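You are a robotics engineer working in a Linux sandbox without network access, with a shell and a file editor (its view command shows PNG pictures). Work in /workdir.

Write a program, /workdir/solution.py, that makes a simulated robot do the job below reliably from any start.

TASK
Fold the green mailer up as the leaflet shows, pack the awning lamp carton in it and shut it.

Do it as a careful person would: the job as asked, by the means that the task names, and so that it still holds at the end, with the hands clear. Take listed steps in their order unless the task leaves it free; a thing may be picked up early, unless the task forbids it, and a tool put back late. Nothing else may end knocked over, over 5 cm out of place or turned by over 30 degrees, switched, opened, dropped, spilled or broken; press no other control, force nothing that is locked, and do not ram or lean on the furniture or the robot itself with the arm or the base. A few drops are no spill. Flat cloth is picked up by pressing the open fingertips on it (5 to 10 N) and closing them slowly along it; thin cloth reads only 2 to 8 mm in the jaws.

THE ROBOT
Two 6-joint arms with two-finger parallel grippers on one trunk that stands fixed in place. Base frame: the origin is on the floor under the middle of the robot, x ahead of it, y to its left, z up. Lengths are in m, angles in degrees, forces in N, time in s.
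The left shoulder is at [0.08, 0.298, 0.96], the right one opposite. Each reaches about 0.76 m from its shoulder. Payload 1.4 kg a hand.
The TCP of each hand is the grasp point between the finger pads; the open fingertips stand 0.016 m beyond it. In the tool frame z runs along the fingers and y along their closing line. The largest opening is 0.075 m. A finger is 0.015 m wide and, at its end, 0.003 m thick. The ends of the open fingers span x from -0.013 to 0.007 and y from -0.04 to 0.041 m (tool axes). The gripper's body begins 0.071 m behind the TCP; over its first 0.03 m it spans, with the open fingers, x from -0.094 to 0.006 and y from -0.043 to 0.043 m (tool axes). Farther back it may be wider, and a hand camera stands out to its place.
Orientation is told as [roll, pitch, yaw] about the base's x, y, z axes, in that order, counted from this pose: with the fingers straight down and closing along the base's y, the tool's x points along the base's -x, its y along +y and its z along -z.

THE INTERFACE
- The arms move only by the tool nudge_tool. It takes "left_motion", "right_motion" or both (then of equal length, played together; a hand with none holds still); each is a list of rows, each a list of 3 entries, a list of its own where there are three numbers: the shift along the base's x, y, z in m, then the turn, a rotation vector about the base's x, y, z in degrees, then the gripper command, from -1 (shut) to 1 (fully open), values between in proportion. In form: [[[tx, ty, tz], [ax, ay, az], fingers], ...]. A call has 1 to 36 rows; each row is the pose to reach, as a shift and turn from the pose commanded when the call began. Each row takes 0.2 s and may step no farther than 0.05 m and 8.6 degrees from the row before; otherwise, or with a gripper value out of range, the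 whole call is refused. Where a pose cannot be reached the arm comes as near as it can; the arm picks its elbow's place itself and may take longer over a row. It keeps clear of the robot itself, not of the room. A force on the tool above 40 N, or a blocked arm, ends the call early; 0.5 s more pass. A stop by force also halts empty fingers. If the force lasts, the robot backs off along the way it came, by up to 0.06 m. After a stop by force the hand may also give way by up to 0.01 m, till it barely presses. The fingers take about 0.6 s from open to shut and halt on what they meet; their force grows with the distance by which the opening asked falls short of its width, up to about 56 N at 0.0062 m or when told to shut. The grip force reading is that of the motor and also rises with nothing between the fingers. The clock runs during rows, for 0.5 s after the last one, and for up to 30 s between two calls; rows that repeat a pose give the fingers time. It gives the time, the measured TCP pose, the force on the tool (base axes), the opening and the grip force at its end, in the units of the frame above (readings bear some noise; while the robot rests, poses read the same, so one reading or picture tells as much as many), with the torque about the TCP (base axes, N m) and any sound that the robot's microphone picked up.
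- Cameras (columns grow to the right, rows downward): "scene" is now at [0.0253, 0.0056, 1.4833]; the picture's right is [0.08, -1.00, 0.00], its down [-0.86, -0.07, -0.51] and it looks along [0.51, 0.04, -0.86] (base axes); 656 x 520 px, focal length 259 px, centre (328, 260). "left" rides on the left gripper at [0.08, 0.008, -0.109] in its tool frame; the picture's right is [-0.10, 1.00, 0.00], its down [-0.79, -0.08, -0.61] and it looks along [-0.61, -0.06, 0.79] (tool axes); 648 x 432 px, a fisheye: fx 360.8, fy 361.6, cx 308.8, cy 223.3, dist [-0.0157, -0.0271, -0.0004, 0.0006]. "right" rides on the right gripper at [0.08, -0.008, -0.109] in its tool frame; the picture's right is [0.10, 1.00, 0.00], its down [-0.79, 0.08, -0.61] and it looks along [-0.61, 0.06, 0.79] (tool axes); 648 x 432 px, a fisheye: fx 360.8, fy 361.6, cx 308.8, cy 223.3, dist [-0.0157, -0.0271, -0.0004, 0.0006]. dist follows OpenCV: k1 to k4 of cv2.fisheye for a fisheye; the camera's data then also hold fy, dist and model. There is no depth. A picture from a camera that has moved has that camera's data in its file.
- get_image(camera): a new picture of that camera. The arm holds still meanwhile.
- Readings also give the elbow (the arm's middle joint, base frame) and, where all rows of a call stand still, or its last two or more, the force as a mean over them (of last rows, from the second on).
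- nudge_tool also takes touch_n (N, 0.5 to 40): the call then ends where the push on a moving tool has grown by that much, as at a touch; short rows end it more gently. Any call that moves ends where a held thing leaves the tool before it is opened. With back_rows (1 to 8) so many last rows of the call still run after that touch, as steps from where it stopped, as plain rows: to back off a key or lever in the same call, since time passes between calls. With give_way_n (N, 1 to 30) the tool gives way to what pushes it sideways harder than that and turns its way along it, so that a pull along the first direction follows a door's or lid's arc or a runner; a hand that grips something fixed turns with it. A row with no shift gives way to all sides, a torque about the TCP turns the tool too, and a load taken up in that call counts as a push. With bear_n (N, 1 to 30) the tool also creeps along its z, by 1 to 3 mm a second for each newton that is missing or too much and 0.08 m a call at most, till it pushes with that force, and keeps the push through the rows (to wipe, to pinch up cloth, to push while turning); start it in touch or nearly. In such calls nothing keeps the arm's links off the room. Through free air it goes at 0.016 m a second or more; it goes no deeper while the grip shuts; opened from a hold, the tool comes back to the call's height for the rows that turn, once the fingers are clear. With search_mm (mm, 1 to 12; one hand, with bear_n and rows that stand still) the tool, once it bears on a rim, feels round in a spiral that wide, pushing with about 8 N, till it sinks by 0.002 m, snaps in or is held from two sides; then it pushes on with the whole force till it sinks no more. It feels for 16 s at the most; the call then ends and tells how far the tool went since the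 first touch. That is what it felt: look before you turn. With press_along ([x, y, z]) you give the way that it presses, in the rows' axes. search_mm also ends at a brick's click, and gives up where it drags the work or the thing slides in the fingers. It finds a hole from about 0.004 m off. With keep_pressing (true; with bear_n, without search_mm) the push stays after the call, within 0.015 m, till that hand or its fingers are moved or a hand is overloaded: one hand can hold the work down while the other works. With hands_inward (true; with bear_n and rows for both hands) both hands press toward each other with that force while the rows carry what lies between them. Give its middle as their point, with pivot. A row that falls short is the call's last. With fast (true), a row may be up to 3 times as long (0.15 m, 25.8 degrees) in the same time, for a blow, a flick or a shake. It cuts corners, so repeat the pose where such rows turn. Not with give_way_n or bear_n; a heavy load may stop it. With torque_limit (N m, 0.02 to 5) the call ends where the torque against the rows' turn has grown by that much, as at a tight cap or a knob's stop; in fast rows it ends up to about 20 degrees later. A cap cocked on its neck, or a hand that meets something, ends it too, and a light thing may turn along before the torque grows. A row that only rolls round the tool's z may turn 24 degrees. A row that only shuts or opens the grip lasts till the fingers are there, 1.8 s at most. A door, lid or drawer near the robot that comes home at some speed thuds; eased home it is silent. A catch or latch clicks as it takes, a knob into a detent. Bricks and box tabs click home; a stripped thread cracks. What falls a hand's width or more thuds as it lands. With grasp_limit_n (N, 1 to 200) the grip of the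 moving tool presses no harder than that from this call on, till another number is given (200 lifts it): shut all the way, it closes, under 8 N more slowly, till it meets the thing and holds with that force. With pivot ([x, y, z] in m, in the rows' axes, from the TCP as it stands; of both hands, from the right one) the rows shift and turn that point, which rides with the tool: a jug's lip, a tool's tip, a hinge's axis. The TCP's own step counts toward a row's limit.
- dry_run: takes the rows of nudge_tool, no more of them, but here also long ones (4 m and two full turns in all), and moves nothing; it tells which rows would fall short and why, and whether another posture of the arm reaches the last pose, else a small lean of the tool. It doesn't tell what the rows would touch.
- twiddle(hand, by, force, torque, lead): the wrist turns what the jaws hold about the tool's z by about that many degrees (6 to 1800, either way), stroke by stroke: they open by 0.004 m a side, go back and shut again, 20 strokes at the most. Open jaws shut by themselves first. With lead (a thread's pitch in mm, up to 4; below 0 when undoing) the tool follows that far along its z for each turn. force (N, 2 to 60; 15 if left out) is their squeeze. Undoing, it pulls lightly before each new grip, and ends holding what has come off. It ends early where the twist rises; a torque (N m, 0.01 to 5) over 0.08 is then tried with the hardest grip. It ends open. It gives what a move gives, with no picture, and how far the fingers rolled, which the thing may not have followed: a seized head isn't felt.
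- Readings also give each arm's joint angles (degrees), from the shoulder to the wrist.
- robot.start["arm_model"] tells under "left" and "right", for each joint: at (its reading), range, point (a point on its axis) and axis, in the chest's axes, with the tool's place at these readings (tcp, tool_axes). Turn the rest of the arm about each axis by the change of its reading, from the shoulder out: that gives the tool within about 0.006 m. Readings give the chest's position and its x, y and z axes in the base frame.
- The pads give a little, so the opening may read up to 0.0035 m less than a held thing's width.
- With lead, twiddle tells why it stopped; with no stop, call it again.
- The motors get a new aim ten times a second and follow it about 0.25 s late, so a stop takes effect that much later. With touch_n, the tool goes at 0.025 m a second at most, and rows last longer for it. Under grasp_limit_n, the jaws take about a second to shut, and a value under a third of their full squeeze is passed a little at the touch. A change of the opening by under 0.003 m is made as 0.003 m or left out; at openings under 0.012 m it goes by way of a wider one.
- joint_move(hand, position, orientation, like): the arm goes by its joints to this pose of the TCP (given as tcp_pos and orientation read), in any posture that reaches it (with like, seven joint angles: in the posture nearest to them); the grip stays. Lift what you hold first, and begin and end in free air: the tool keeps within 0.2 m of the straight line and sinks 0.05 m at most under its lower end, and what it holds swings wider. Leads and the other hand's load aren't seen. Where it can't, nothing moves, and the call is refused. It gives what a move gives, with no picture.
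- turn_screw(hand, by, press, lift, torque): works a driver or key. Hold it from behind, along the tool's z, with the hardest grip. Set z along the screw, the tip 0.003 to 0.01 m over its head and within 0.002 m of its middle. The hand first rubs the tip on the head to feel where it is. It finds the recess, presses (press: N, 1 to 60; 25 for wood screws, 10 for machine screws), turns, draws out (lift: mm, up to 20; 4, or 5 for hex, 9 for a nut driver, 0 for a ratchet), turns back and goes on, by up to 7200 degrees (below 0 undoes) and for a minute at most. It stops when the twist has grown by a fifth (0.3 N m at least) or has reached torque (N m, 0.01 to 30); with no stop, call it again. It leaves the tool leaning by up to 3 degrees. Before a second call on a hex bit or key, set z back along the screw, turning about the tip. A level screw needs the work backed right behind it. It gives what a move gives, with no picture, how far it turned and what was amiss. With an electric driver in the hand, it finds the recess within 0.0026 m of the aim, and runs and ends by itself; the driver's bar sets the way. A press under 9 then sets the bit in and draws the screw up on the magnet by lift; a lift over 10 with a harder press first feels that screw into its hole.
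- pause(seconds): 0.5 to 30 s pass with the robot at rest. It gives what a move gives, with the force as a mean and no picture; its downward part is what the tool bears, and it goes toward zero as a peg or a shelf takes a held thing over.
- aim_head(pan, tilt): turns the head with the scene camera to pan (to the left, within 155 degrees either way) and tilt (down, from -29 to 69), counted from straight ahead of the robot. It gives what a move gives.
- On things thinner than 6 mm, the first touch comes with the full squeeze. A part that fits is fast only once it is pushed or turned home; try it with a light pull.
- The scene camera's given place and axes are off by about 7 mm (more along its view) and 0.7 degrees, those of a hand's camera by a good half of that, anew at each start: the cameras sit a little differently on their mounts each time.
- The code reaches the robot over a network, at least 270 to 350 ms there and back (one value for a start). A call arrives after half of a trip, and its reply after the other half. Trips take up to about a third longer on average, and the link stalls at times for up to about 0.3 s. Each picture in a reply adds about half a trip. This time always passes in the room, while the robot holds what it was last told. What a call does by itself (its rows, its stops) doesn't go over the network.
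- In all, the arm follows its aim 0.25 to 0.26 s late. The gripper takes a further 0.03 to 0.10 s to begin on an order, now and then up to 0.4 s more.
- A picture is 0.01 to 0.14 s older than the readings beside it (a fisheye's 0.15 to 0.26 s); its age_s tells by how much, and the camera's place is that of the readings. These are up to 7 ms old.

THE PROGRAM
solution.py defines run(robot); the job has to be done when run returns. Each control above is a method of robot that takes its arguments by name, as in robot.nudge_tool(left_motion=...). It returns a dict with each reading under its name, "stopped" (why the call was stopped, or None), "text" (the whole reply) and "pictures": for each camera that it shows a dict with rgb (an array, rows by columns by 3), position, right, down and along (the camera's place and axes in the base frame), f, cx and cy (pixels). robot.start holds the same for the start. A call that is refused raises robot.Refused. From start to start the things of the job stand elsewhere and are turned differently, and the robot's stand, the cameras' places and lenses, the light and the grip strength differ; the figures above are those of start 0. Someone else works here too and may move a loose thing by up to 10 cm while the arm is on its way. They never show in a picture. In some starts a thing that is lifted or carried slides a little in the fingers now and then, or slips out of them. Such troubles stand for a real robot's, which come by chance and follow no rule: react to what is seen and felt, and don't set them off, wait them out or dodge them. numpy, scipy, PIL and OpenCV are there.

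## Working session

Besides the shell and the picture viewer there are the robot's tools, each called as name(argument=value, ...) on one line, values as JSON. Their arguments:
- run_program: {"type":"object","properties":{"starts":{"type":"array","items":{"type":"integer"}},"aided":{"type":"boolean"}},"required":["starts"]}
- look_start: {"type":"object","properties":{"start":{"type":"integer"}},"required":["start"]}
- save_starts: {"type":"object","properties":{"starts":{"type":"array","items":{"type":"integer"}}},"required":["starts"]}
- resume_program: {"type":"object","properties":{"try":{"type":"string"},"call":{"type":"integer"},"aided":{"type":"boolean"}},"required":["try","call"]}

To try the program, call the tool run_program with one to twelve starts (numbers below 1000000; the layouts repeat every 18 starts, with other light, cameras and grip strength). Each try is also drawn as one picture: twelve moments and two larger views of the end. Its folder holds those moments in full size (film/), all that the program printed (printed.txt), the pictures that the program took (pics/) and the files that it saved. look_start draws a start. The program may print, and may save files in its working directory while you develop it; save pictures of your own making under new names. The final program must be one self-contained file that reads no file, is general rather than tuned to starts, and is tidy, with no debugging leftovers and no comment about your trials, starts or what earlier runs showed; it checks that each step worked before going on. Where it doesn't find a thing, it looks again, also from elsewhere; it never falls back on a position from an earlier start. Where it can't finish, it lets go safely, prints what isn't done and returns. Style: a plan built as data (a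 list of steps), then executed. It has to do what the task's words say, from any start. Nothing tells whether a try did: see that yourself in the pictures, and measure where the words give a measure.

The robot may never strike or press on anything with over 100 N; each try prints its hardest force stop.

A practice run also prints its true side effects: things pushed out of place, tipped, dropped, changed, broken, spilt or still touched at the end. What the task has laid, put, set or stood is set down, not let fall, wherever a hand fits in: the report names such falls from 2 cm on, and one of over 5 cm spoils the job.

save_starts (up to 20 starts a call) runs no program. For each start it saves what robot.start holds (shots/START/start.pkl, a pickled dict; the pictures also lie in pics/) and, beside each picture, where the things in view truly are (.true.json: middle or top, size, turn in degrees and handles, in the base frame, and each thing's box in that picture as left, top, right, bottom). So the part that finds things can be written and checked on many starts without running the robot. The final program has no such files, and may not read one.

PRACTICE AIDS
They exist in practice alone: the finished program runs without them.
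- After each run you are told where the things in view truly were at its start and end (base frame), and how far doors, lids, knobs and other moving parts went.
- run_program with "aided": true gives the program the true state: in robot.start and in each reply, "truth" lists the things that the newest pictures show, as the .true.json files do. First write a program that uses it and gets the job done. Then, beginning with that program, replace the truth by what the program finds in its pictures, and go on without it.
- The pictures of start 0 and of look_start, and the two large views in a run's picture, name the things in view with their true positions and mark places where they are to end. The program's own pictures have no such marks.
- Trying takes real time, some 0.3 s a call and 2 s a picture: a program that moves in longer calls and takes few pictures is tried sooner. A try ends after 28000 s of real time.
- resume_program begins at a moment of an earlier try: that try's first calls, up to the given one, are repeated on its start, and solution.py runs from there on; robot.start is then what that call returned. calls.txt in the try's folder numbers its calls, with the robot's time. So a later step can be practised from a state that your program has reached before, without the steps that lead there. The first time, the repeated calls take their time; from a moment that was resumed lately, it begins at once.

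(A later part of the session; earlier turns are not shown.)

```bash
cd /workdir; cat src/hands.py src/lid.py src/carton.py
```

```text
def holding(job, arm, spot, posture, force, against=(0, 0, 0)):
    """Shut fingers that press on the floor, no harder than the joints bear.
    A posture is the wrist's bearing (from the robot's side outward), its lean, and the camera's bearing."""
    toward, camera = (np.sin(a) * arm.out - np.cos(a) * AWAY for a in np.radians((posture[0], posture[2])))
    w = way(spot + 0.004 * UP, leaning(toward, posture[1], camera), 0, push=vec(*against) - UP)
    strain = arm.strain(solve(arm.side, job.box @ w.T)[0], w.carried(job.box))
    return w.but(push=w.push * min(force, 0.15 / np.abs(strain).max()))


def bear_down(job, arm, w, pace=0.025):
    """Lands and presses; the height at which the hand has come to rest tells how far to command it."""
    job.go(arm, slack(w).but(shift=0.016 * UP, pace=pace), slack(w).but(pace=GENTLE),
           *[w.but(push=f * w.push * UP) for f in (0.05, 0.15, 0.3, 0.45, 0.6)])
    for shares in ((0.7, 0.8, 0.9), (1,)):
        w = w.but(shift=(job.measured(arm) - w.T)[:3, 3] * UP)
        job.go(arm, *[w.but(push=f * w.push) for f in shares])
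    arm.keep_holding()
    trace('holds')


def hold_down(job, arm, options, later):
    """Presses the floor down in the first of some ways that keeps clear of where the panels get to later."""
    w = first_with_room(job, arm, options, lambda w: [(w, later), (w, {}), (slack(w).but(shift=0.08 * UP), {})])
    arrive(job, arm, slack(w).but(shift=0.075 * UP))
    bear_down(job, arm, w)


def hold_blank(job, arm, u, v):
    postures = [(side, lean, side) for lean in (25, 35, 45) for side in (90, 70, 50, 30)]
    hold_down(job, arm, [holding(job, arm, u * arm.out + v * AWAY, posture, 14) for posture in postures], {})


def hold_box(job, arm, later):
    postures = [(side, lean, side + camera) for lean in (28, 22) for side in (25, 50, 70) for camera in (-30, 0, 30)]
    hold_down(job, arm, [holding(job, arm, 0.015 * arm.out + v * AWAY, p, 16) for v in (-0.018, -0.01, -0.002) for p in postures], later)


def slip_under(under, aside):
    """Ways by which shut fingers come down beside a raised edge and slide under it along the table."""
    low = under.but(shift=-0.002 * UP)
    return [under.but(shift=0.018 * aside + 0.015 * UP, pace=STEADY), low.but(shift=0.015 * aside, pace=GENTLE),
            low.but(shift=0.015 * aside, push=-1.5 * UP), low.but(push=-UP - aside, pace=0.005)]


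def pinch(job, arm, grasp, *creases, low=False):
    """Takes a panel between the jaws, where `grasp` tells; one that lies low is scooped up."""
    opening = 0.056 if low else 0.036
    around = grasp().but(opening=opening)
    aside = unit(-around.T[:3, 2] * (1, 1, 0)) if low else -around.T[:3, 2]
    arrive(job, arm, around.but(shift=0.03 * aside + 0.04 * UP if low else 0.07 * aside), *creases)
    around = grasp().but(opening=opening)
    if low:
        lowest = around.T[2, 3] + TIP * around.T[2, 2] - 0.03 * abs(around.T[2, 1]) - 0.007 * abs(around.T[2, 0])
        around = around.but(shift=(0.002 - lowest) * UP)
        job.go(arm, *slip_under(around, aside))
    else:
        job.go(arm, along(around, -0.04), around, step=0.02)
    job.go(arm, *[around.but(opening=0)] * 3, grip=200)
    trace('pinched')
    expect(0.0005 < arm.opening < 0.015, "the jaws have missed the card")


def shift_to(job, arm, goal):
    """Draws the mailer to a place by what the hand has pinched."""
    for _ in range(3):
        if close_to(job.box, goal, 0.008, 2):
            break
        got_there = job.tries(arm, job.now(arm).carried(inverse(job.box) @ goal), step=0.02)
        job.put(MAILER_AT, goal if got_there else job.box, 0.012)
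        expect(got_there and arm.opening > 0.0005, "the mailer has slipped from the jaws")
        job.look(arm)
        trace('dragged')


# Where a flat panel is started: a point on its crease, the way to its end, and its length.
STARTS = {**{f"{side} inner": (s * INNER_U * RIGHT, s * RIGHT, 0.061) for side, s in MIRROR.items()},
          **{f"{side} back ear": (vec(s * EAR_U, 0.093, 0), s * RIGHT, 0.0624) for side, s in MIRROR.items()}}


def pry(job, arm, name):
    """Starts a flat panel: one finger holds its root down, the other lifts its end by friction."""
    root, out, length = STARTS[name]
    level = 3.0

    def at(z, lean, push=(0, 0, 0), opening=OPEN, inward=0.0, option=None):
        a = np.radians(slant if option is None else option)
        inner_tip = root + (length + 0.006 - OPEN + inward) * out + (z + 0.006 * np.sin(a)) * UP
        return way(inner_tip, leaning(out, lean, -AWAY) @ ry(-a), opening, -out, push=push)

    def tilted(leans, inward):
        return [at(CARD + 0.0025 * np.sin(np.radians(max(0, -a))), a, press, length, inward).but(opening=0) for a in leans]

    tilt, slant = first_with_room(job, arm, [(tilt, slant) for tilt in (38, 33) for slant in range(0, 41, 4)], lambda o: [
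        (at(z, lean, -f * UP, option=o[1]), {}) for z, lean, f in ((0.06, level, 0), (0, level, 0), (0, level, 11), (0, -o[0], 11), (0.04, -o[0], 0))])
    arrive(job, arm, at(0.05, level), name)
    job.go(arm, at(0.022, level), step=0.02)
    expect(job.look(arm), "something has been moved")
    job.bend({name: 13}, 7)
    force = min(11, *(0.054 / give(job, arm, at(0, a), UP) for a in (level, -tilt)))
    press, grip = -force * UP, round(0.42 * force, 1)
    for _ in range(2):
        if job.tries(arm, at(0.009, level), *[at(CARD, level, t * press) for t in (0, 0.2, 0.45, 0.7, 1, 1)], step=0.0035):
            break
    trace('landed')
    if job.attempt % 2:
        caught = job.tries(arm, *tilted([*np.arange(level, -2, -0.4), -2.8, -4], 0.003), grip=grip)
    else:
        job.go(arm, *[at(CARD, a, press, length - 0.003, 0.003) for a in (1.2, 1.2, 0.6, 0.6)], grip=200)
        caught = job.tries(arm, *tilted([0, -1.5, -4], 0.005), grip=grip)
    trace('caught', round(force, 1), tilt, slant)
    if caught and arm.opening > 0.6 * length:
        job.tries(arm, *tilted(np.linspace(-4, -tilt, 11), 0.004), grip=grip)
    trace('tilted')
    here = job.now(arm).but(opening=OPEN)
    here = here.but(shift=(OPEN - arm.opening + 0.004) / 2 * np.sign(here.T[:3, 1] @ out) * here.T[:3, 1])
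    job.go(arm, here.but(push=0.5 * here.push * UP), *[slack(here).but(shift=h * UP) for h in (0.005, 0.04)], at(0.07, -10), grip=200)


def drag(job, arm, name, goal):
    """Scoops a started panel up and draws the blank to a place by it."""
    root, out, length = STARTS[name]
    before = job.angle[name]

    def at(angle, slant):
        M = fold({**job.angle, name: angle})[name]
        return way(apply(M, root + (length - 0.024) * out + CARD / 2 * UP), M[:3, :3] @ aim(-out, -AWAY) @ ry(-np.radians(slant)), 0.056)

    expect(before > 5, f"the {name} lies flat")
    angle, slant = first_with_room(job, arm, [(angle, slant) for slant in range(0, 41, 5) for angle in (45, 52, 60)], lambda o: [
        (at(*o).but(shift=h * UP).carried(M), {}) for h in (0, 0.04) for M in (np.eye(4), inverse(job.box) @ goal)])
    pinch(job, arm, lambda: at(angle, slant), name, low=True)
    job.bend({name: angle - 5}, 10)
    shift_to(job, arm, goal)
    job.bend({name: max(before, rest_after(angle - 3))}, 7)
    here = slack(job.now(arm)).but(opening=0.05)
    job.go(arm, here, here.but(shift=0.025 * out + 0.015 * UP), here.but(shift=0.03 * out + 0.04 * UP))


def pinch_front(job, arm, angle):
    """Pinches the front wall and turns it to an angle."""

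    def at(option, angle, opening=0.0):
        u, slant, camera = option[0], np.radians(option[1]), option[2] * arm.out
        M = fold({"front": angle})["front"]
        R = M[:3, :3] @ aim(np.cos(slant) * AWAY - np.sin(slant) * arm.out, camera)
        return way(apply(M, u * arm.out + vec(0, 0.023 - LID_V, CARD / 2)), R, opening)

    def rooms_of(o):
        yield from (room(job, arm, along(at(o, job.angle["front"], 0.036), d), fold(job.angle)) for d in (0, -0.07))
        yield room(job, arm, at(o, angle).but(push=-5 * UP))

    option = best_of([(u, slant, camera) for slant in (32, 24, 40, 16) for u in (0.05, 0.035) for camera in (-1, 1)], rooms_of)
    pinch(job, arm, lambda: at(option, job.angle["front"]), "front")
    return at(option, angle)


def hold_front(job, arm):
    """Holds the front wall a little short of upright, and presses it on the table."""
    held = pinch_front(job, arm, 80)
    job.go(arm, *[held.but(push=-f * UP) for f in (0, 2, 4, 5)])
    arm.keep_holding()
    job.bend({"front": 81}, 1)
    trace('holds')


def release_front(job, arm):
    job.bend({"front": 83}, 4)
    unpinch(job, arm)


def set_front(job, arm):
    """Turns the held front wall upright, so that its ears lie on the floor, and lets it go."""
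    held, across = job.now(arm), job.measured(arm)[:3, 1]
    short = 93 - np.degrees(np.arctan2(across[1], across[2])) % 180
    job.go(arm, *[held.carried(about(*crease("front"), a)) for a in steps(0, np.clip(short, 1, 20), 4)], step=0.01)
    trace('upright', round(short))
    job.bend({"front": 89}, 1)
    unpinch(job, arm)


def take_wall(job, arm):
    """Pinches a doubled side wall."""
    R = leaning(arm.out, 0, -AWAY) @ ry(-np.radians(20))
    pinch(job, arm, lambda: way(0.104 * arm.out + vec(0, -0.012, 0.03), R, 0))


def move_box(job, arm, goal, press):
    """Draws the finished box to a place by the wall that the hand has, or else by its front wall, and holds it down there."""
    if not gripping(arm):
        job.go(arm, pinch_front(job, arm, 90))
    arm.holding = None
    job.go(arm, job.now(arm).but(push=-2 * UP))
    shift_to(job, arm, goal)
    job.go(arm, *[job.now(arm).but(push=-f * UP) for f in steps(2, press, 2)])
    arm.keep_holding()


def gripping(arm):
    return arm.asked == 0 and arm.opening > 0.0005


def fold_flap(job, arm, to=118):
    """Pinches the tuck flap by its corner and turns it over, while the lid leans back."""
    start = job.angle

    def angles(t, option):
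        return {**start, "flap": start["flap"] + t * (to - start["flap"]), "lid": start["lid"] + t * (option[0] - start["lid"])}

    def at(t, option, loaded=True):
        now, slant = angles(t, option), np.radians(option[1])
        placed, pointing = fold(now), -np.cos(slant) * AWAY - np.sin(slant) * arm.out
        tip = apply(placed["flap"], 0.066 * arm.out + vec(0, 0.292, CARD / 2))
        flap, lid = (loaded * spring(name, now[name], start[name]) for name in ("flap", "lid"))
        push = placed["lid"][:3, 2] * (lid - flap) / (FLAP_V - LID_V)
        return way(tip, placed["flap"][:3, :3] @ aim(pointing, option[2] * np.cross(pointing, UP)), 0, push=push,
                   twist=flap * RIGHT + np.cross((crease("flap", now)[0] - tip) * (0, 1, 1), push))

    options = [(lid, slant, camera) for lid in (-15, -22, -30) for slant in (70, 55, 80) for camera in (-1, 1)]
    option = first_with_room(job, arm, options, lambda o: [
        (along(at(0, o), -0.07).but(opening=0.036), {}), *[(at(t, o), angles(t, o)) for t in (1, 0.5, 0)]], 0.018)
    pinch(job, arm, lambda: at(0, option, False), "lid", "flap")
    start = dict(job.angle)
    job.bend({"flap": rest_after(to) - 5, "lid": min(start["lid"], option[0] / 2)}, 6)
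    job.go(arm, *[at(t, option) for t in steps(0, 1, 0.05)], step=0.015)
    trace('folded', option)
    job.go(arm, *[at(t, option, False) for t in steps(1, (rest_after(to) - start["flap"]) / (to - start["flap"]), 0.06)], step=0.015)
    unpinch(job, arm)


FINGER_END = np.array([(x, y, 0) for x in (-0.0076, 0.006) for y in (0, 0.0025)])


def fold_wing(job, arm, wait=10):
    """One finger turns a wing from behind; then the other gets behind the lid, and they squeeze the two together."""
    name, start = arm.side + " wing", job.angle

    def angles(angle):
        return {**start, name: angle, "lid": start["lid"] + np.interp(angle, (0, 25, 60, 85, 105), (0, 8, 8, 4, 0))}

    def at(angle, option, loaded=True):
        lean, camera, turned = option
        placed = fold(angles(angle))
        a, behind_lid = np.radians(turned * np.interp(angle, (120, 165), (1, 0))), -placed["lid"][:3, 2]
        down = -placed["lid"][:3, 1]
        level = np.cos(a) * arm.out + np.sin(a) * behind_lid
        R = aim(np.cos(np.radians(lean)) * down - np.sin(np.radians(lean)) * level, camera * down)
        touch = apply(placed[name], (WING_U + np.interp(angle, (0, 90, 140), (0.035, 0.037, 0.034))) * arm.out + 0.205 * AWAY)
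        normal = placed[name][:3, 2]
        across = R[:, 1] * np.sign(R[:, 1] @ behind_lid)
        tip = touch - normal * max(0, (FINGER_END * (1, np.sign(R[:, 1] @ -across), 1) @ R.T @ normal).max())
        to_lid = apply(inverse(placed["lid"]), tip)[2] / (across @ behind_lid)
        opening = np.clip(to_lid + np.interp(angle, (85, 100, 120), (0.03, 0.008, 0)), 0.008, OPEN) if angle > 85 else OPEN
        push = loaded * spring(name, angle, start[name]) / 0.036 * normal
        return way(tip, R, opening, -behind_lid, push=push - (angle > 100) * (push @ behind_lid) * behind_lid)

    options = [(lean, camera, turned) for turned in (15, 8, 0) for lean in (80, 70, 60, 50, 40) for camera in (1, -1)]
    option = first_with_room(job, arm, options, lambda o: [
        (at(start[name], o).but(shift=0.03 * arm.out + 0.012 * AWAY), {}), *[(at(a, o), angles(a)) for a in (170, 130, 90, 45)]])
    arrive(job, arm, at(start[name], option, False).but(shift=0.012 * AWAY + 0.04 * arm.out), name)
    start = dict(job.angle)
    job.bend({name: 102}, 6)
    job.go(arm, at(start[name], option, False).but(shift=0.012 * AWAY), *[at(a, option) for a in steps(start[name], 100, 8)], step=0.012, grip=25)
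    trace('turned', option)
    job.go(arm, *[at(a, option) for a in steps(100, 165, 6)], *[at(170, option, False).but(opening=0)] * 3, step=0.012)
    trace('squeezed')
    expect(0.003 < arm.opening < 0.016, f"the {name} has slipped")
    job.pause(wait)
    free = at(85, option, False)
    job.go(arm, *[at(a, option, False) for a in steps(170, 85, 12)], free.but(shift=0.03 * arm.out), step=0.015, grip=200)


def close_lid(job, arm, half=45, turned=52, entered=70):
    """One finger presses on the tuck flap and so lowers the lid, while the second keeps it from springing up. The other hand
    backs the box up, and the flap is turned in behind the front wall. At last the lid is pressed home."""
    start, helper = job.angle, job.other(arm)

    def angles(slope):
        rest = start["flap"]
        return {**start, "lid": slope, "flap": np.interp(slope, (min(start["lid"], 14), 15, half, turned), (rest, rest + 8, rest + 12, 116))}

    def axes(lean, option):
        return aim(about(vec(0, 0, 0), RIGHT, lean)[:3, :3] @ -UP - np.tan(np.radians(option[2])) * arm.out, arm.out)

    def at(slope, option, loaded=True):
        now = angles(slope)
        placed = fold(now)
        R = axes(np.clip(slope + now["flap"] / 2 - 90, np.interp(slope, (10, 45), (option[1], 5)), 30), option)
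        front = apply(placed["flap"], option[0] * arm.out + (FLAP_V + 0.034) * AWAY)
        span = (0.002 + apply(inverse(placed["lid"]), front)[2]) / abs(R[:, 1] @ placed["lid"][:3, 2])
        levers = [np.cross(RIGHT, front - crease(name, now)[0]) for name in ("lid", "flap")]
        push = np.linalg.solve([*levers, RIGHT], [spring(name, now[name], start[name]) for name in ("lid", "flap")] + [0])
        return way(front, R, span if slope >= half else at(half, option).opening, -AWAY, push=loaded * push, pace=0.008)

    def pressing(slope, force):
        M = fold(angles(slope))["lid"]
        return way(apply(M, option[0] * arm.out + (FLAP_V - 0.025) * AWAY), axes(np.interp(slope, (entered, 85), (28, 10)), option), 0.06, AWAY, push=force * M[:3, 2], pace=GENTLE)

    def backing(option, posture):
        tip = apply(fold(start)["back"], option[0] * arm.out + posture[2] * helper.out + vec(0, HALF_V + 0.05, -0.006))
        return way(tip, leaning(np.sin(np.radians(posture[0])) * helper.out - np.cos(np.radians(posture[0])) * AWAY, posture[1], helper.out), 0)

    def rooms_of(both):
        yield room(job, helper, backing(*both).but(push=-6 * AWAY), partner=at(turned, both[0]).but(shift=0.012 * AWAY)) - 0.004
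        yield from (room(job, helper, backing(*both).but(shift=h * (UP + 0.5 * AWAY)), fold(angles(half)), partner=at(half, both[0])) for h in (0, 0.05))
        yield from (room(job, arm, at(a, both[0]), fold(angles(a))) for a in (start["lid"], entered, turned, 30))

    option, posture = best_of([((u, lean, slant), (bearing, slope, aside)) for aside in (0.005, 0.014) for u in (-0.02, -0.035) for lean, slant in ((14, 18), (22, 18), (14, 28), (22, 28))
                               for bearing in (120, 110, 130) for slope in (45, 55)], rooms_of)
    arrive(job, arm, at(start["lid"], option, False).but(shift=0.03 * UP, pace=FAST), "lid", "flap")
    start, stop = dict(job.angle), backing(option, posture)
    job.bend({"lid": half, "flap": start["flap"] + 25}, 10)
    job.go(arm, at(start["lid"], option, False).but(shift=0.008 * UP), *[at(a, option) for a in steps(start["lid"], half, 3)], grip=200)
    trace('lowered', option, posture)
    arrive(job, helper, stop.but(shift=0.05 * UP + 0.025 * AWAY))
    job.bend({"lid": 88, "flap": 90}, 4)
    job.go(helper, stop.but(shift=0.012 * AWAY), stop, step=0.008)
    trace('backs')

    def backed(*ways):
        paths = {arm: ways, helper: [stop.but(push=-max(0, w.push[1] + 0.1 * (w.push[2] - 1.2)) * AWAY) for w in ways]}
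        expect(job.move({a: [w.carried(job.box) for w in path] for a, path in paths.items()}), "the lid was stopped")

    backed(*[at(a, option) for a in steps(half, turned, 0.5)])
    trace('turned')
    backed(*[at(a, option) for a in steps(turned, entered, 1)])
    trace('entered')
    backed(*[pressing(entered + 4, 3)] * 2)
    job.go(arm, *[pressing(a, 4) for a in steps(entered + 4, 90, 2)], pressing(90, 8))
    trace('shut')
    job.go(helper, stop.but(shift=0.012 * AWAY), stop.but(shift=0.06 * UP + 0.025 * AWAY))
    job.pause(30)
    job.go(arm, pressing(90, 0), pressing(90, 0).but(shift=0.06 * UP, pace=FAST))
    for hand in (helper, arm):
        stand_by(job, hand)
    job.belief.question(("lid", "flap"), 80)
    job.look(helper, arm)


HALF_TURNS = [pose(rz(a)) for a in (0, np.pi)]

# Grips across the carton's width, in its frame: the hand's lean along it, its place along it, and the camera's side.
CARTON_GRIPS = [way(vec(shift, 0, 0.002 - 0.008 * np.cos(np.radians(lean))), leaning(-RIGHT, lean, camera * RIGHT), OPEN)
                for lean, shift, camera in ((24, -0.02, -1), (32, -0.02, -1), (24, -0.008, -1), (12, -0.02, -1), (0, 0.015, 1),
                                            (15, 0, 1), (30, -0.01, 1), (42, -0.025, -1), (42, -0.025, 1))]


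def carton_move(job, arm, goals, skews=((0, 0),), need=0.01):
    """How much room a hand has to take the carton and set it down, with its grip and its ways there.
    The jaws may be tilted and turned a little against the carton, which then settles in them."""
    placed, found = fold(job.angle), []

    def rooms_of(w):
        return (room(job, arm, w.but(shift=h * UP), placed) for h in (0, 0.06))

    for grip in CARTON_GRIPS:
        takes = [grip.carried(inverse(job.box) @ job.carton @ H @ pose(rz(np.radians(b)) @ rx(np.radians(a)))) for a, b in skews for H in HALF_TURNS]
        puts = [grip.but(opening=0.062).carried(inverse(job.box) @ goal @ H) for goal in goals for H in HALF_TURNS]
        take, put = (best_of(ways, rooms_of, need) for ways in (takes, puts))
        found.append((min(*rooms_of(take), *rooms_of(put)), grip, take, put))
        if found[-1][0] >= need:
            break
    return max(found, key=lambda f: f[0])


def move_carton(job, arm, grip, take, put):
    """Takes the carton and sets it down; if the way is barred, it is set back."""
    on_carton = take.carried(inverse(job.carton) @ job.box)
    arrive(job, arm, take.but(shift=0.06 * UP))
    take = on_carton.carried(inverse(job.box) @ job.carton)
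    job.go(arm, take.but(shift=0.03 * UP), take, step=0.012)
    job.go(arm, *[take.but(opening=0)] * 3, grip=9 + 3 * min(job.attempt, 2))
    trace('taken')
    expect(arm.opening > 0.045, "the jaws have missed the carton")
    arm.load, job.belief.carton_on_table = apply(inverse(grip.T), CARTON_POINTS), False
    try:
        for goal in (put, put, take):
            if arm.opening > 0.045 and carry(job, arm, goal.but(opening=0)):
                job.tries(arm, goal, goal, goal.but(shift=0.06 * UP), grip=200, step=0.02)
                return
        raise Failed("the carton has slipped from the jaws")
    finally:
        arm.load = None
        job.put(CARTON_AT, arm.measured() @ inverse(grip.T), 0.012)


def carry(job, arm, held):
    """Lifts the held carton, takes it over its place and lowers it till it bears; tells whether it got there."""
    try:
        job.go(arm, slack(job.now(arm)).but(shift=max(0, 0.075 - job.now(arm).T[2, 3]) * UP), step=0.02)
        arrive(job, arm, held.but(shift=0.085 * UP))
    except Failed:
        return False
    job.tries(arm, held.but(shift=0.08 * UP), held.but(shift=0.012 * UP), held.but(push=-UP, pace=GENTLE), step=0.015)
    trace('set')
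    return arm.opening > 0.045 and job.measured(arm)[2, 3] < held.T[2, 3] + 0.015


def draw_carton(job, arm):
    """Shut fingers reach over the carton's far edge and draw it toward the shoulder."""
    inward = unit((arm_base(arm.side) - job.carton[:3, 3]) * (1, 1, 0))
    near = np.sign(inward @ job.carton[:3, :3])

    def at(option, distance, force=0):
        tip = apply(job.carton, vec(0.032, -CARTON_SIZE[1] / 2, 0) * near + 0.012 * UP) - 0.018 * inward
        R = leaning(inward, option[0], inward) @ rz(np.radians(option[1]))
        return way(tip + distance * inward, R, 0, push=force * (0.4 * inward - UP)).carried(inverse(job.box))

    option = first_with_room(job, arm, [(lean, roll) for lean in range(30, 76, 3) for roll in (0, 45, -45, 70, -70)], lambda o: [
        (at(o, d, 2).but(shift=h * UP), {}) for d in (0, 0.08) for h in (0, 0.025)], 0.008)
    arrive(job, arm, at(option, 0).but(shift=0.025 * UP))
    job.go(arm, at(option, 0).but(shift=0.02 * UP), at(option, 0).but(pace=GENTLE), at(option, 0, 2), at(option, 0.08, 2),
           at(option, 0.08), at(option, 0.075).but(shift=0.05 * UP), step=0.012)
    job.put(CARTON_AT, pose(p=0.06 * inward) @ job.carton, 0.02)


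def bare_places(job, arm):
    """Poses for the carton on the bare table, handy for an arm and clear of the work; the best first."""
    handy = vec(0.34, -0.23 * MIRROR[arm.side])

    def merit(T):
        points = apply(T, CARTON_POINTS)
        spare = min(job.table.from_edge(points) - 0.02, job.table.from_others(points) - 0.04, from_work(job, points) - 0.015, 0)
        return 10 * min(spare, job.table.from_leaflet(points).min() - 0.08) - np.linalg.norm(T[:2, 3] - handy)

    shifts = [vec(x, y * MIRROR[arm.side]) for x in np.arange(-0.06, 0.25, 0.03) for y in np.arange(-0.33, 0.07, 0.03)]
    places = sorted((place_at(*handy + shift, yaw) @ CARTON_LYING for shift in shifts for yaw in (0, 45, 90, 135)), key=merit, reverse=True)
    return places[:10]


def set_aside(job, arm):
    """Brings the carton to a bare place beside the work, or at least nearer."""
    free, *move = carton_move(job, arm, bare_places(job, arm), [(0, 0), *[(a, b) for a in (0, -12, 12) for b in (-15, 15)]])
    trace('aside', round(free, 3))
    if free > 0.008:
        move_carton(job, arm, *move)
    else:
        draw_carton(job, arm)


def pack(job, arm):
    """Lays the carton in the box, if the hand can take it there from where it lies; else it is brought to a better place."""
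    places = [pose(rz(-MIRROR[arm.side] * np.radians(turned)), (0, v, CARD)) for turned, v in ((0, -0.004), (0, -0.01), (9, -0.005), (18, 0))]
    free, *move = carton_move(job, arm, [job.box @ T @ CARTON_LYING for T in places], need=0.008)
    trace('packing', round(free, 3))
    if free < 0.004 - 0.003 * job.attempt:
        return set_aside(job, arm)
    move_carton(job, arm, *move)
    for make_way in (stand_by, park):
        make_way(job, arm)
        view = job.view()
        found, share = search(view, job.table.evidence(view, CARTON), CARTON, CARTON_FACES, job.carton, 90)
        trace('packed', round(share, 2), (1e3 * (inverse(job.box) @ found)[:2, 3]).round())
        if share > 0.5:
            job.put(CARTON_AT, found)
            job.belief.carton_on_table = np.any(np.abs(inverse(job.box) @ found)[:2, 3] > (0.045, 0.045))
            return
```

```bash
cd /workdir; cat src/folds.py
```

```text
# How stiff the creases are, in N m for each radian.
CREASE_STIFFNESS = {"front": 0.3, "back": 0.34, "lid": 0.28, "flap": 0.26, "ear": 0.058, "outer": 0.133, "wing": 0.12}


def rest_after(angle):
    """Where a crease springs back to."""
    return 0.59 * max(0, angle - 15)


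def spring(name, angle, start):
    """The moment with which a crease resists when it is folded on from where it rested."""
    sense = np.sign(angle - start)
    bent = sense * angle - max(sense * start, 0.59 * (sense * angle - 15))
    return sense * CREASE_STIFFNESS[name.split()[-1]] * np.radians(bent + min(5, bent))


# Points on the shut fingers, from their tip. The profile gives z, the x of their back, and their half thickness.
FINGER_PROFILE = np.array([(-0.07, -0.094, 0.027), (-0.055, -0.075, 0.025), (-0.033, -0.045, 0.016), (-0.0111, -0.026, 0.0073),
                           (0.016, -0.0076, 0.0025)])
SHUT_FINGERS = np.array([(x, side * np.interp(z, *FINGER_PROFILE[:, [0, 2]].T), z - TIP) for z in np.linspace(-0.07, 0.016, 44)
                         for x in np.linspace(np.interp(z, *FINGER_PROFILE[:, :2].T), 0.006, 9) for side in (-1, 1)]
                        + [(x, y, z - TIP) for x in np.linspace(-0.094, 0.006, 6) for y in (-0.043, 0.043) for z in (-0.071, -0.08, -0.09)])


def behind(names, angles, point, R, sense=1):
    """Where the tip of shut fingers is when they touch panels from outside, as near to a point of the first as can be."""
    placed = fold(angles)
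    tip, normal = apply(placed[names[0]], point), sense * placed[names[0]][:3, 2]
    sunk = 0.0
    for name in names:
        points = apply(inverse(placed[name]), tip + SHUT_FINGERS @ R.T)
        sunk = max([sunk, *CARD / 2 + sense * (points[MAILER.beside(name, points) < 0, 2] - CARD / 2)])
    return tip - sunk * normal, normal


def fold_along(job, arm, at, stages, fine, most=2.8):
    """Follows a course in stages; `at` gives a loaded way and the direction in which it advances.
    Where the hand trails, the card is stiffer than thought, and it pushes harder."""
    gain = 1.0

    def scaled(x):
        w, onward = at(x)
        return w.but(push=w.push + (gain - 1) * (w.push @ onward) * onward)

    for a, b in zip(stages, stages[1:]):
        ways = list(map(scaled, steps(a, b, fine)))
        for _ in range(3):
            if not job.tries(arm, *ways, step=0.015):
                return
            goal, onward = at(b)
            short, force = (goal.T - job.measured(arm))[:3, 3] @ onward, goal.push @ onward
            J = onward @ job.box[:3, :3].T @ jacobian(arm.side, arm.joints + arm.offset)[:3]
            missing = short / (J / JOINT_STIFFNESS @ J)
            trace('stage', round(b), 'short', round(short * 1e3), 'gain', round(gain, 2))
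            gain = np.clip(gain + np.clip(missing, -2, 2) * force / (force ** 2 + 6), 0.8, most)
            if short < 0.008 or gain >= most:
                break
            ways = [job.now(arm).toward(scaled(b), 0.5), scaled(b)]


class Sweep:
    """The course of shut fingers that fold a panel from behind. They touch at `near`, or toward `far` while the table
    is in the way, and turn from the first of two postures to the last."""

    def __init__(self, job, names, near, far, start, to, postures):
        self.angle, self.names, self.near, self.far = dict(job.angle), names, vec(*near, 0), vec(*far, 0)
        self.start, self.to, self.postures = start, to, [pose(R) for R in postures]
        M = self.placed(start)[names[0]]
        outward = M[:3, :3] @ unit(self.far - self.near)
        self.flat = M[2, 2] > 0.8
        self.aside = unit(outward * (1, 1, 0)) if self.flat else unit(0.6 * outward - M[:3, 2] * (1, 1, 0))

    def angles(self, angle):
        return {**self.angle, self.names[0]: angle}

    def placed(self, angle):
        return fold(self.angles(angle))

    def end(self, angle):
        return apply(self.placed(angle)[self.names[-1]], self.far)

    def at(self, angle, loaded=True):
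        R = blend(self.postures[0], self.postures[-1], max(0, angle - self.start) / (self.to - self.start))[:3, :3]
        lowest = 0.005 + self.flat * (angle < 90) * 0.85 * (self.end(min(angle, 60)) - self.end(self.start))[2]
        for t in np.linspace(0, 1, 25):
            tip, normal = behind(self.names, self.angles(angle), self.near + t * (self.far - self.near), R)
            if tip[2] >= lowest:
                break
        on_edge = np.clip(normal @ R[:, 2] / -0.3, 0, 1)
        toward = unit(normal - 0.65 * on_edge * (normal @ R[:, 2]) * R[:, 2])
        pivot, axis = crease(self.names[0], self.angle)
        lever = max(np.cross(tip + on_edge * (self.end(angle) - tip) - pivot, toward) @ axis, 0.03)
        moment = spring(self.names[0], angle, self.angle[self.names[0]])
        return way(np.maximum(tip, (-1, -1, 0.004)), R, 0, push=loaded * toward * moment / lever)

    def samples(self):
        return [(self.at(a), self.angles(a)) for a in np.linspace(self.to, self.start, 5)]

    def waiting(self, height=0.05):
        return self.at(self.start, False).but(shift=0.018 * self.aside + height * UP)

    def approach(self):
        under = self.at(self.start, False)
        if self.flat:
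            return slip_under(under, self.aside)
        return [under.but(shift=a * self.aside + h * UP, pace=pace) for a, h, pace in ((0.018, 0.015, STEADY), (0.013, 0.003, GENTLE), (0, 0, 0.006))]

    def follow(self, job, arm, approach, wait=0):
        job.bend({self.names[0]: max(self.start, rest_after(self.to) * (1 + wait / 270))}, 7)
        job.go(arm, *approach, *map(self.at, steps(self.start, self.start + 20, 7)), step=0.015)
        trace('started')
        stages = [self.start + 20, *np.arange(self.to, min(self.start + 40, self.to - 1), -35)[::-1]]
        fold_along(job, arm, lambda a: (self.at(a), unit(self.at(a).push)), stages, 7)
        if wait:
            job.pause(wait)
        rest = rest_after(self.to) - 10
        free = self.at(rest, False)
        job.go(arm, *[self.at(a, False) for a in steps(self.to, rest, 25)], along(free, -0.03).but(shift=0.01 * UP),
               along(free, -0.04).but(shift=0.06 * UP), step=0.02)


def sweep(job, arm, names, near, far, options, to):
    """Shut fingers get behind a panel and fold it; an option is one posture, or a first and a last."""

    def course(option):
        spots = [vec(*spot) * (MIRROR[arm.side], 1) for spot in (near, far)]
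        return Sweep(job, [f"{arm.side} {name}" for name in names], *spots, job.angle[f"{arm.side} {names[0]}"], to, np.reshape(option, (-1, 3, 3)))

    def ways_of(c):
        return [*c.samples(), (c.waiting(0), {}), (c.waiting(), {})]

    option = first_with_room(job, arm, options, lambda o: ways_of(course(o)))
    arrive(job, arm, course(option).waiting(), course(option).names[0])
    seen = course(option)
    expect(seen.end(seen.start)[2] > 0.006, f"the {seen.names[-1]} lies flat")
    seen.follow(job, arm, seen.approach())


def slanted(R, slants):
    return [R @ ry(-np.radians(a)) for a in slants]


def fold_back_ear(job, arm):
    sweep(job, arm, ["back ear"], (0.147, 0.093), (0.1665, 0.093), slanted(leaning(arm.out, 40, -AWAY), range(0, 41, 4)), 170)


def fold_front_ear(job, arm):
    out = arm.out
    options = [(leaning(k * out - AWAY, lean, camera), leaning(out, lean, camera))
               for lean in (20, 30) for k in (2.5, 1.2) for camera in (out - 0.5 * AWAY, out, out - AWAY)]
    sweep(job, arm, ["front ear"], (0.15, -0.095), (0.166, -0.095), options, 168)


def fold_outer_wall(job, arm):
    sweep(job, arm, ["outer", "top", "inner"], (0.158, -0.005), (0.238, -0.005), slanted(leaning(arm.out, 45, -AWAY), range(8, 41, 4)), 92)


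def rock(job, arm, degrees=14):
    """Presses the raised lid down a little, so that the blank rocks on its back crease and the front comes off the table.
    Gives the ways back."""

    def at(option, sunk):
        spot, R = option
        return way(behind(["lid"], {**job.angle, "back": job.angle["back"] - sunk}, vec(*spot, CARD), R, -1)[0], R, 0)

    options = [((u * MIRROR[arm.side], v), leaning(toward, lean, toward)) for v in (0.17, 0.15) for u in (0.05, 0.03)
               for lean in (25, 35, 45) for toward in (unit(arm.out - AWAY), unit(0.5 * arm.out - AWAY))]
    option = first_with_room(job, arm, options, lambda o: [
        (at(o, sunk), {"back": job.angle["back"] - max(0, sunk)}) for sunk in (-25, 0, degrees)])
    arrive(job, arm, at(option, -25))
    job.go(arm, *[at(option, sunk) for sunk in steps(-25, degrees, 4)], step=0.008)
    trace('rocked')
    return [at(option, sunk) for sunk in steps(degrees, -20, 4)]


def raise_front(job, arm, to=148):
    """While the other hand rocks the blank backward, the fingers get under the front wall; then the other hand
    presses the floor down, and they fold the wall over."""
    helper, s, flat = job.other(arm), MIRROR[arm.side], job.angle["front"] < 12
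    start = 33 if flat else job.angle["front"]

    def course_of(u, lean, first, last):
        postures = [leaning(-AWAY, a, arm.out) @ ry(-np.radians(slant)) for a, slant in ((lean, first), (30, last))]
        return Sweep(job, ["front"], (s * u, -0.119), (s * u, -0.1285), start, to, postures)

    def entry(c):
        R = c.postures[0][:3, :3]
        tips = [behind(c.names, c.angles(20), c.far + d * AWAY, R)[0] for d in np.arange(0, 0.06, 0.001)]
        return way(min(tips, key=lambda tip: abs((tip + SHUT_FINGERS @ R.T)[:, 2].min() - 0.001)) + 0.009 * AWAY, R, 0)

    def rooms_of(option):
        c, press = option
        yield from (room(job, helper, press, c.placed(a), partner=c.at(to)) for a in (to, 110, 90, 75, 60))
        yield from (room(job, arm, w, fold(angles), partner=press) for w, angles in c.samples())
        yield from (room(job, arm, entry(c).but(shift=-0.024 * AWAY + h * UP), partner=press) for h in (0.01, 0.05))

    course, press = best_of([(course_of(u, lean, *slants), holding(job, helper, vec(s * (u - 0.008), 0.026, 0), posture, 21, -0.15 * AWAY))
                             for lean in (29, 22, 15) for u in (0.03, 0.0) for slants in ((20, 42), (28, 50), (15, 35))
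                             for posture in ((80, 30, 60), (90, 35, 90), (70, 35, 70), (90, 44, 90), (80, 25, 40))], rooms_of, 0.015)
    if flat:
        under = entry(course)
        arrive(job, arm, under.but(shift=-0.02 * AWAY + 0.07 * UP))
        job.go(arm, under.but(shift=-0.027 * AWAY + 0.045 * UP))
        back_up = rock(job, helper)
        job.go(arm, under.but(shift=-0.024 * AWAY + 0.012 * UP), under.but(shift=0.006 * UP, pace=0.008), under.but(shift=-0.001 * UP, pace=GENTLE),
               *[under.but(shift=-0.001 * UP, push=t * (2.5 * AWAY - 4 * UP)) for t in (0.3, 0.7, 1)], step=0.015)
        trace('under')
        job.go(helper, *back_up, step=0.008)
        job.put(MAILER_AT, job.box @ pose(p=((job.measured(arm) - under.T)[1, 3] + 0.009) * AWAY), 0.005)
        travel(job, helper, slack(press).but(shift=0.07 * UP))
    else:
        arrive(job, arm, course.waiting())
        arrive(job, helper, slack(press).but(shift=0.07 * UP))
    bear_down(job, helper, press, 0.008)
    course.follow(job, arm, [job.now(arm).toward(course.at(start), t) for t in (0.3, 0.6, 1)] if flat else course.approach(), 30)
    let_go(job, helper)


def turn_back(job, arm, options, press, need):
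    """Pinches a back ear and turns the back wall up by it, pressing the ear down on the floor with some force.
    An option is the wall's and the ear's last angle, and the fingers' slant from the ear's length toward the wall's top.
    Gives the ways by which the wall is let back to an angle."""
    name, start = arm.side + " back ear", job.angle

    def angles(t, option):
        return {**start, "back": (1 - t) * start["back"] + t * option[0], name: start[name] + min(1, 2 * t) * (option[1] - start[name])}

    def at(t, option, loaded=True):
        now, slant = angles(t, option), np.radians(option[2])
        M = fold(now)[name]
        R = M[:3, :3] @ aim(-np.cos(slant) * arm.out - np.sin(slant) * AWAY, np.sin(slant) * arm.out - np.cos(slant) * AWAY)
        w = way(apply(M, (EAR_U + 0.04) * arm.out + vec(0, HALF_V + 0.03, CARD / 2)) + 0.008 * R[:, 2], R, 0)
        push = -loaded * min(1, 4 * t) * (0.25 + 0.75 * t ** 6) * min(press, 0.055 / give(job, arm, w, UP)) * UP
        moment = loaded * spring("back", now["back"], start["back"]) * (1 - (press > 0) * t ** 6)
        return w.but(push=push, twist=moment * RIGHT + np.cross(-0.05 * arm.out, push))

    option = first_with_room(job, arm, options, lambda o: [
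        (along(at(0, o), -0.06).but(opening=0.04), {}), (at(0, o).but(opening=0.04), {}), (at(1, o), angles(1, o))], need)
    pinch(job, arm, lambda: at(0, option, False), "back", name)
    start = dict(job.angle)
    job.bend({"back": option[0], name: option[1]}, 2)
    path = [at(t, option) for t in steps(0, 1, 0.05)]
    job.go(arm, *path, path[-1], step=0.015)
    trace('stands', option)
    return lambda angle: [at(t, option, False) for t in steps(1, max(0, (angle - start["back"]) / (option[0] - start["back"])), 0.15)]


def raise_back(job, arm, wait):
    """Folds the back wall up as far as the hand can take it from where it rests."""
    name = arm.side + " back ear"
    wall, ear = job.angle["back"], job.angle[name]
    options = [(to, bent, slant) for to in (91, 84, 77, 70, 60, 50) for bent in (90, 60, 35) for slant in range(56, -9, -8) if to > wall + 5]
    ways_back = turn_back(job, arm, options, 0, 0.012)
    if wait:
        job.pause(wait)
    rest = rest_after(job.angle["back"]) * (1 + wait / 240)
    job.bend({"back": max(wall, rest - 3), name: ear}, 7)
    job.go(arm, *ways_back(rest), step=0.015)
    unpinch(job, arm)


def stand_back(job, arm):
    """Holds the back wall upright and the mailer down."""
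    ear = min(job.angle[arm.side + " back ear"], 88)
    turn_back(job, arm, [(90, bent, slant) for bent in (ear, 80, 72) for slant in range(48, 23, -4)], 16, 0.008)
    arm.keep_holding()


def ease_back(job, arm, degrees=3.5):
    """Turns the held back wall a little off its stop, where its edges would be in the way of the side walls' tops."""
    point, axis = crease("back")
    on_stop, held, turned = arm.measured(), job.now(arm), 0.0
    pressed = np.cross(apply(held.T, TIP * UP) - point, held.push) @ axis
    held = held.but(twist=held.twist + (spring("back", 88, 40) - pressed - held.twist @ axis) * axis)
    for _ in range(3):
        held = held.carried(about(point, axis, turned - degrees))
        job.go(arm, held, held)
        turned = np.degrees(rotvec(on_stop[:3, :3] @ arm.measured()[:3, :3].T)) @ job.box[:3, :3] @ axis
        trace('eased', round(turned, 1))
        if turned > degrees - 1:
            break
    arm.keep_holding()


# The course of a roll: all three creases together, the outer wall, the hand's lean, its push inward and down.
ROLL = np.array([(100, 30, 55, 0.3, 0), (140, 55, 55, 0.5, 0), (158, 72, 48, 1.2, 0.3), (178, 91, 30, 2.2, 0.8),
                 (205, 91, 18, 1, 1.8), (235, 91, 0, 0, 2), (270, 91, 0, 0, 2)])


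def roll(job, arm):
    """One finger rolls the inner wall over the ears and down while the other raises the outer wall; then they squeeze the two."""
    names = outer, _, inner = [f"{arm.side} {n}" for n in ("outer", "top", "inner")]
    if job.angle[outer] > 75:
        return take_wall(job, arm)

    def course(turned):
        return [np.interp(turned, ROLL[:, 0], column) for column in ROLL.T[1:]]

    def angles(turned):
        rise, done = course(turned)[0], min(1, (turned - first.sum()) / max(20, 150 - first.sum()))
        return dict(zip(names, (1 - done) * first * turned / first.sum() + done * vec(rise, (turned - rise) / 2, (turned - rise) / 2)))

    def at(turned, slant, loaded=True):
        _, lean, inward, down = course(turned)
        R, placed = leaning(arm.out, lean, -AWAY) @ ry(-np.radians(slant)), fold(angles(turned))
        tip = behind([inner], angles(turned), (INNER_U + 0.044) * arm.out - 0.012 * AWAY, R)[0]
        across = R[:, 1] * np.sign(R[:, 1] @ arm.out)
        to_wall = -apply(inverse(placed[outer]), tip)[2] / min(-1e-3, placed[outer][:3, 2] @ across)
        opening = np.interp(turned, (145, 165), (OPEN, min(OPEN, to_wall)))
        return way(tip, R, opening, -arm.out, push=-loaded * (inward * arm.out + down * UP))

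    def beside_it(slant):
        return at(first.sum(), slant, False).but(shift=0.02 * arm.out)

    first = vec(*(job.angle[name] for name in names))
    slant = first_with_room(job, arm, range(6, 35, 4), lambda g: [(beside_it(g), {})] + [(at(a, g), angles(a)) for a in (140, 160, 200, 235, 270)])
    arrive(job, arm, beside_it(slant).but(shift=0.02 * arm.out + 0.03 * UP), outer, inner)
    first = vec(*(job.angle[name] for name in names))
    job.bend(dict(zip(names, np.maximum(first, (50, 20, 25)))), 15)
    job.go(arm, beside_it(slant), *[at(a, slant) for a in steps(first.sum(), 180, 7)], step=0.015, grip=20)
    trace('over')
    job.go(arm, *[at(a, slant) for a in steps(180, 225, 6)], step=0.015)
    trace('half')
    job.go(arm, *[at(a, slant) for a in steps(225, 270, 6)], *[at(270, slant).but(opening=0)] * 3, step=0.015)
    trace('squeezed')
    home = at(270, slant, False).but(opening=0)
    for k in range(4):
        if 0.0105 < arm.opening < 0.035:
            job.go(arm, *[home.carried(about(apply(home.T, TIP * UP), AWAY, k * a)) for a in (0, 1, 2, 0, -2, -1, 0, 0)], grip=200)
            trace('hard')
    expect(0.004 < arm.opening < 0.015, f"the {inner} wall has not gone down")
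    job.bend(dict(zip(names, (90, 80, 100))), 3)


def lock_wall(job, arm, clicks):
    """Rolls a side wall, and rocks it with a light grip till so many tabs have clicked into their slots. The hand keeps hold."""
    roll(job, arm)
    here = slack(job.now(arm))
    tip = apply(here.T, TIP * UP)
    for k in range(6):
        if job.clicks >= clicks:
            break
        if k in (2, 4):
            job.go(arm, here, here, here, grip=200)
        rocked = [here.carried(about(tip, AWAY, a * (1 + k / 5))) for a in (0, 0, 0, 2, 4, 2, 0, -2, -4, -2, 0)]
        job.go(arm, *[w.but(push=-2 * UP) for w in rocked], grip=4 + k % 2 * 3)
        trace('seat', k)
    job.go(arm, here, here, grip=200)
    expect(job.clicks >= clicks, f"the {arm.side} tabs have not clicked")
    job.fix({name: 90 for name in ("front", "back", *[f"{arm.side} {n}" for n in ("front ear", "back ear", "outer", "top", "inner")])})


def press_top(job, arm):
    """Shut fingers press a doubled wall's top down."""
    options = [way(0.1035 * arm.out + vec(0, -0.01, 0.068), leaning(-AWAY, lean, -AWAY), 0) for lean in (10, 20, 30)]
    w = first_with_room(job, arm, options, lambda w: [(w.but(shift=0.02 * UP), {})])
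    arrive(job, arm, w.but(shift=0.035 * UP))
    job.tries(arm, w.but(shift=0.012 * UP), w.but(pace=GENTLE), *[w.but(push=-f * UP) for f in (2, 5, 8, 11, 14, 17, 17, 17)])
    trace('pressed')
    job.go(arm, w, w.but(shift=0.04 * UP))
```

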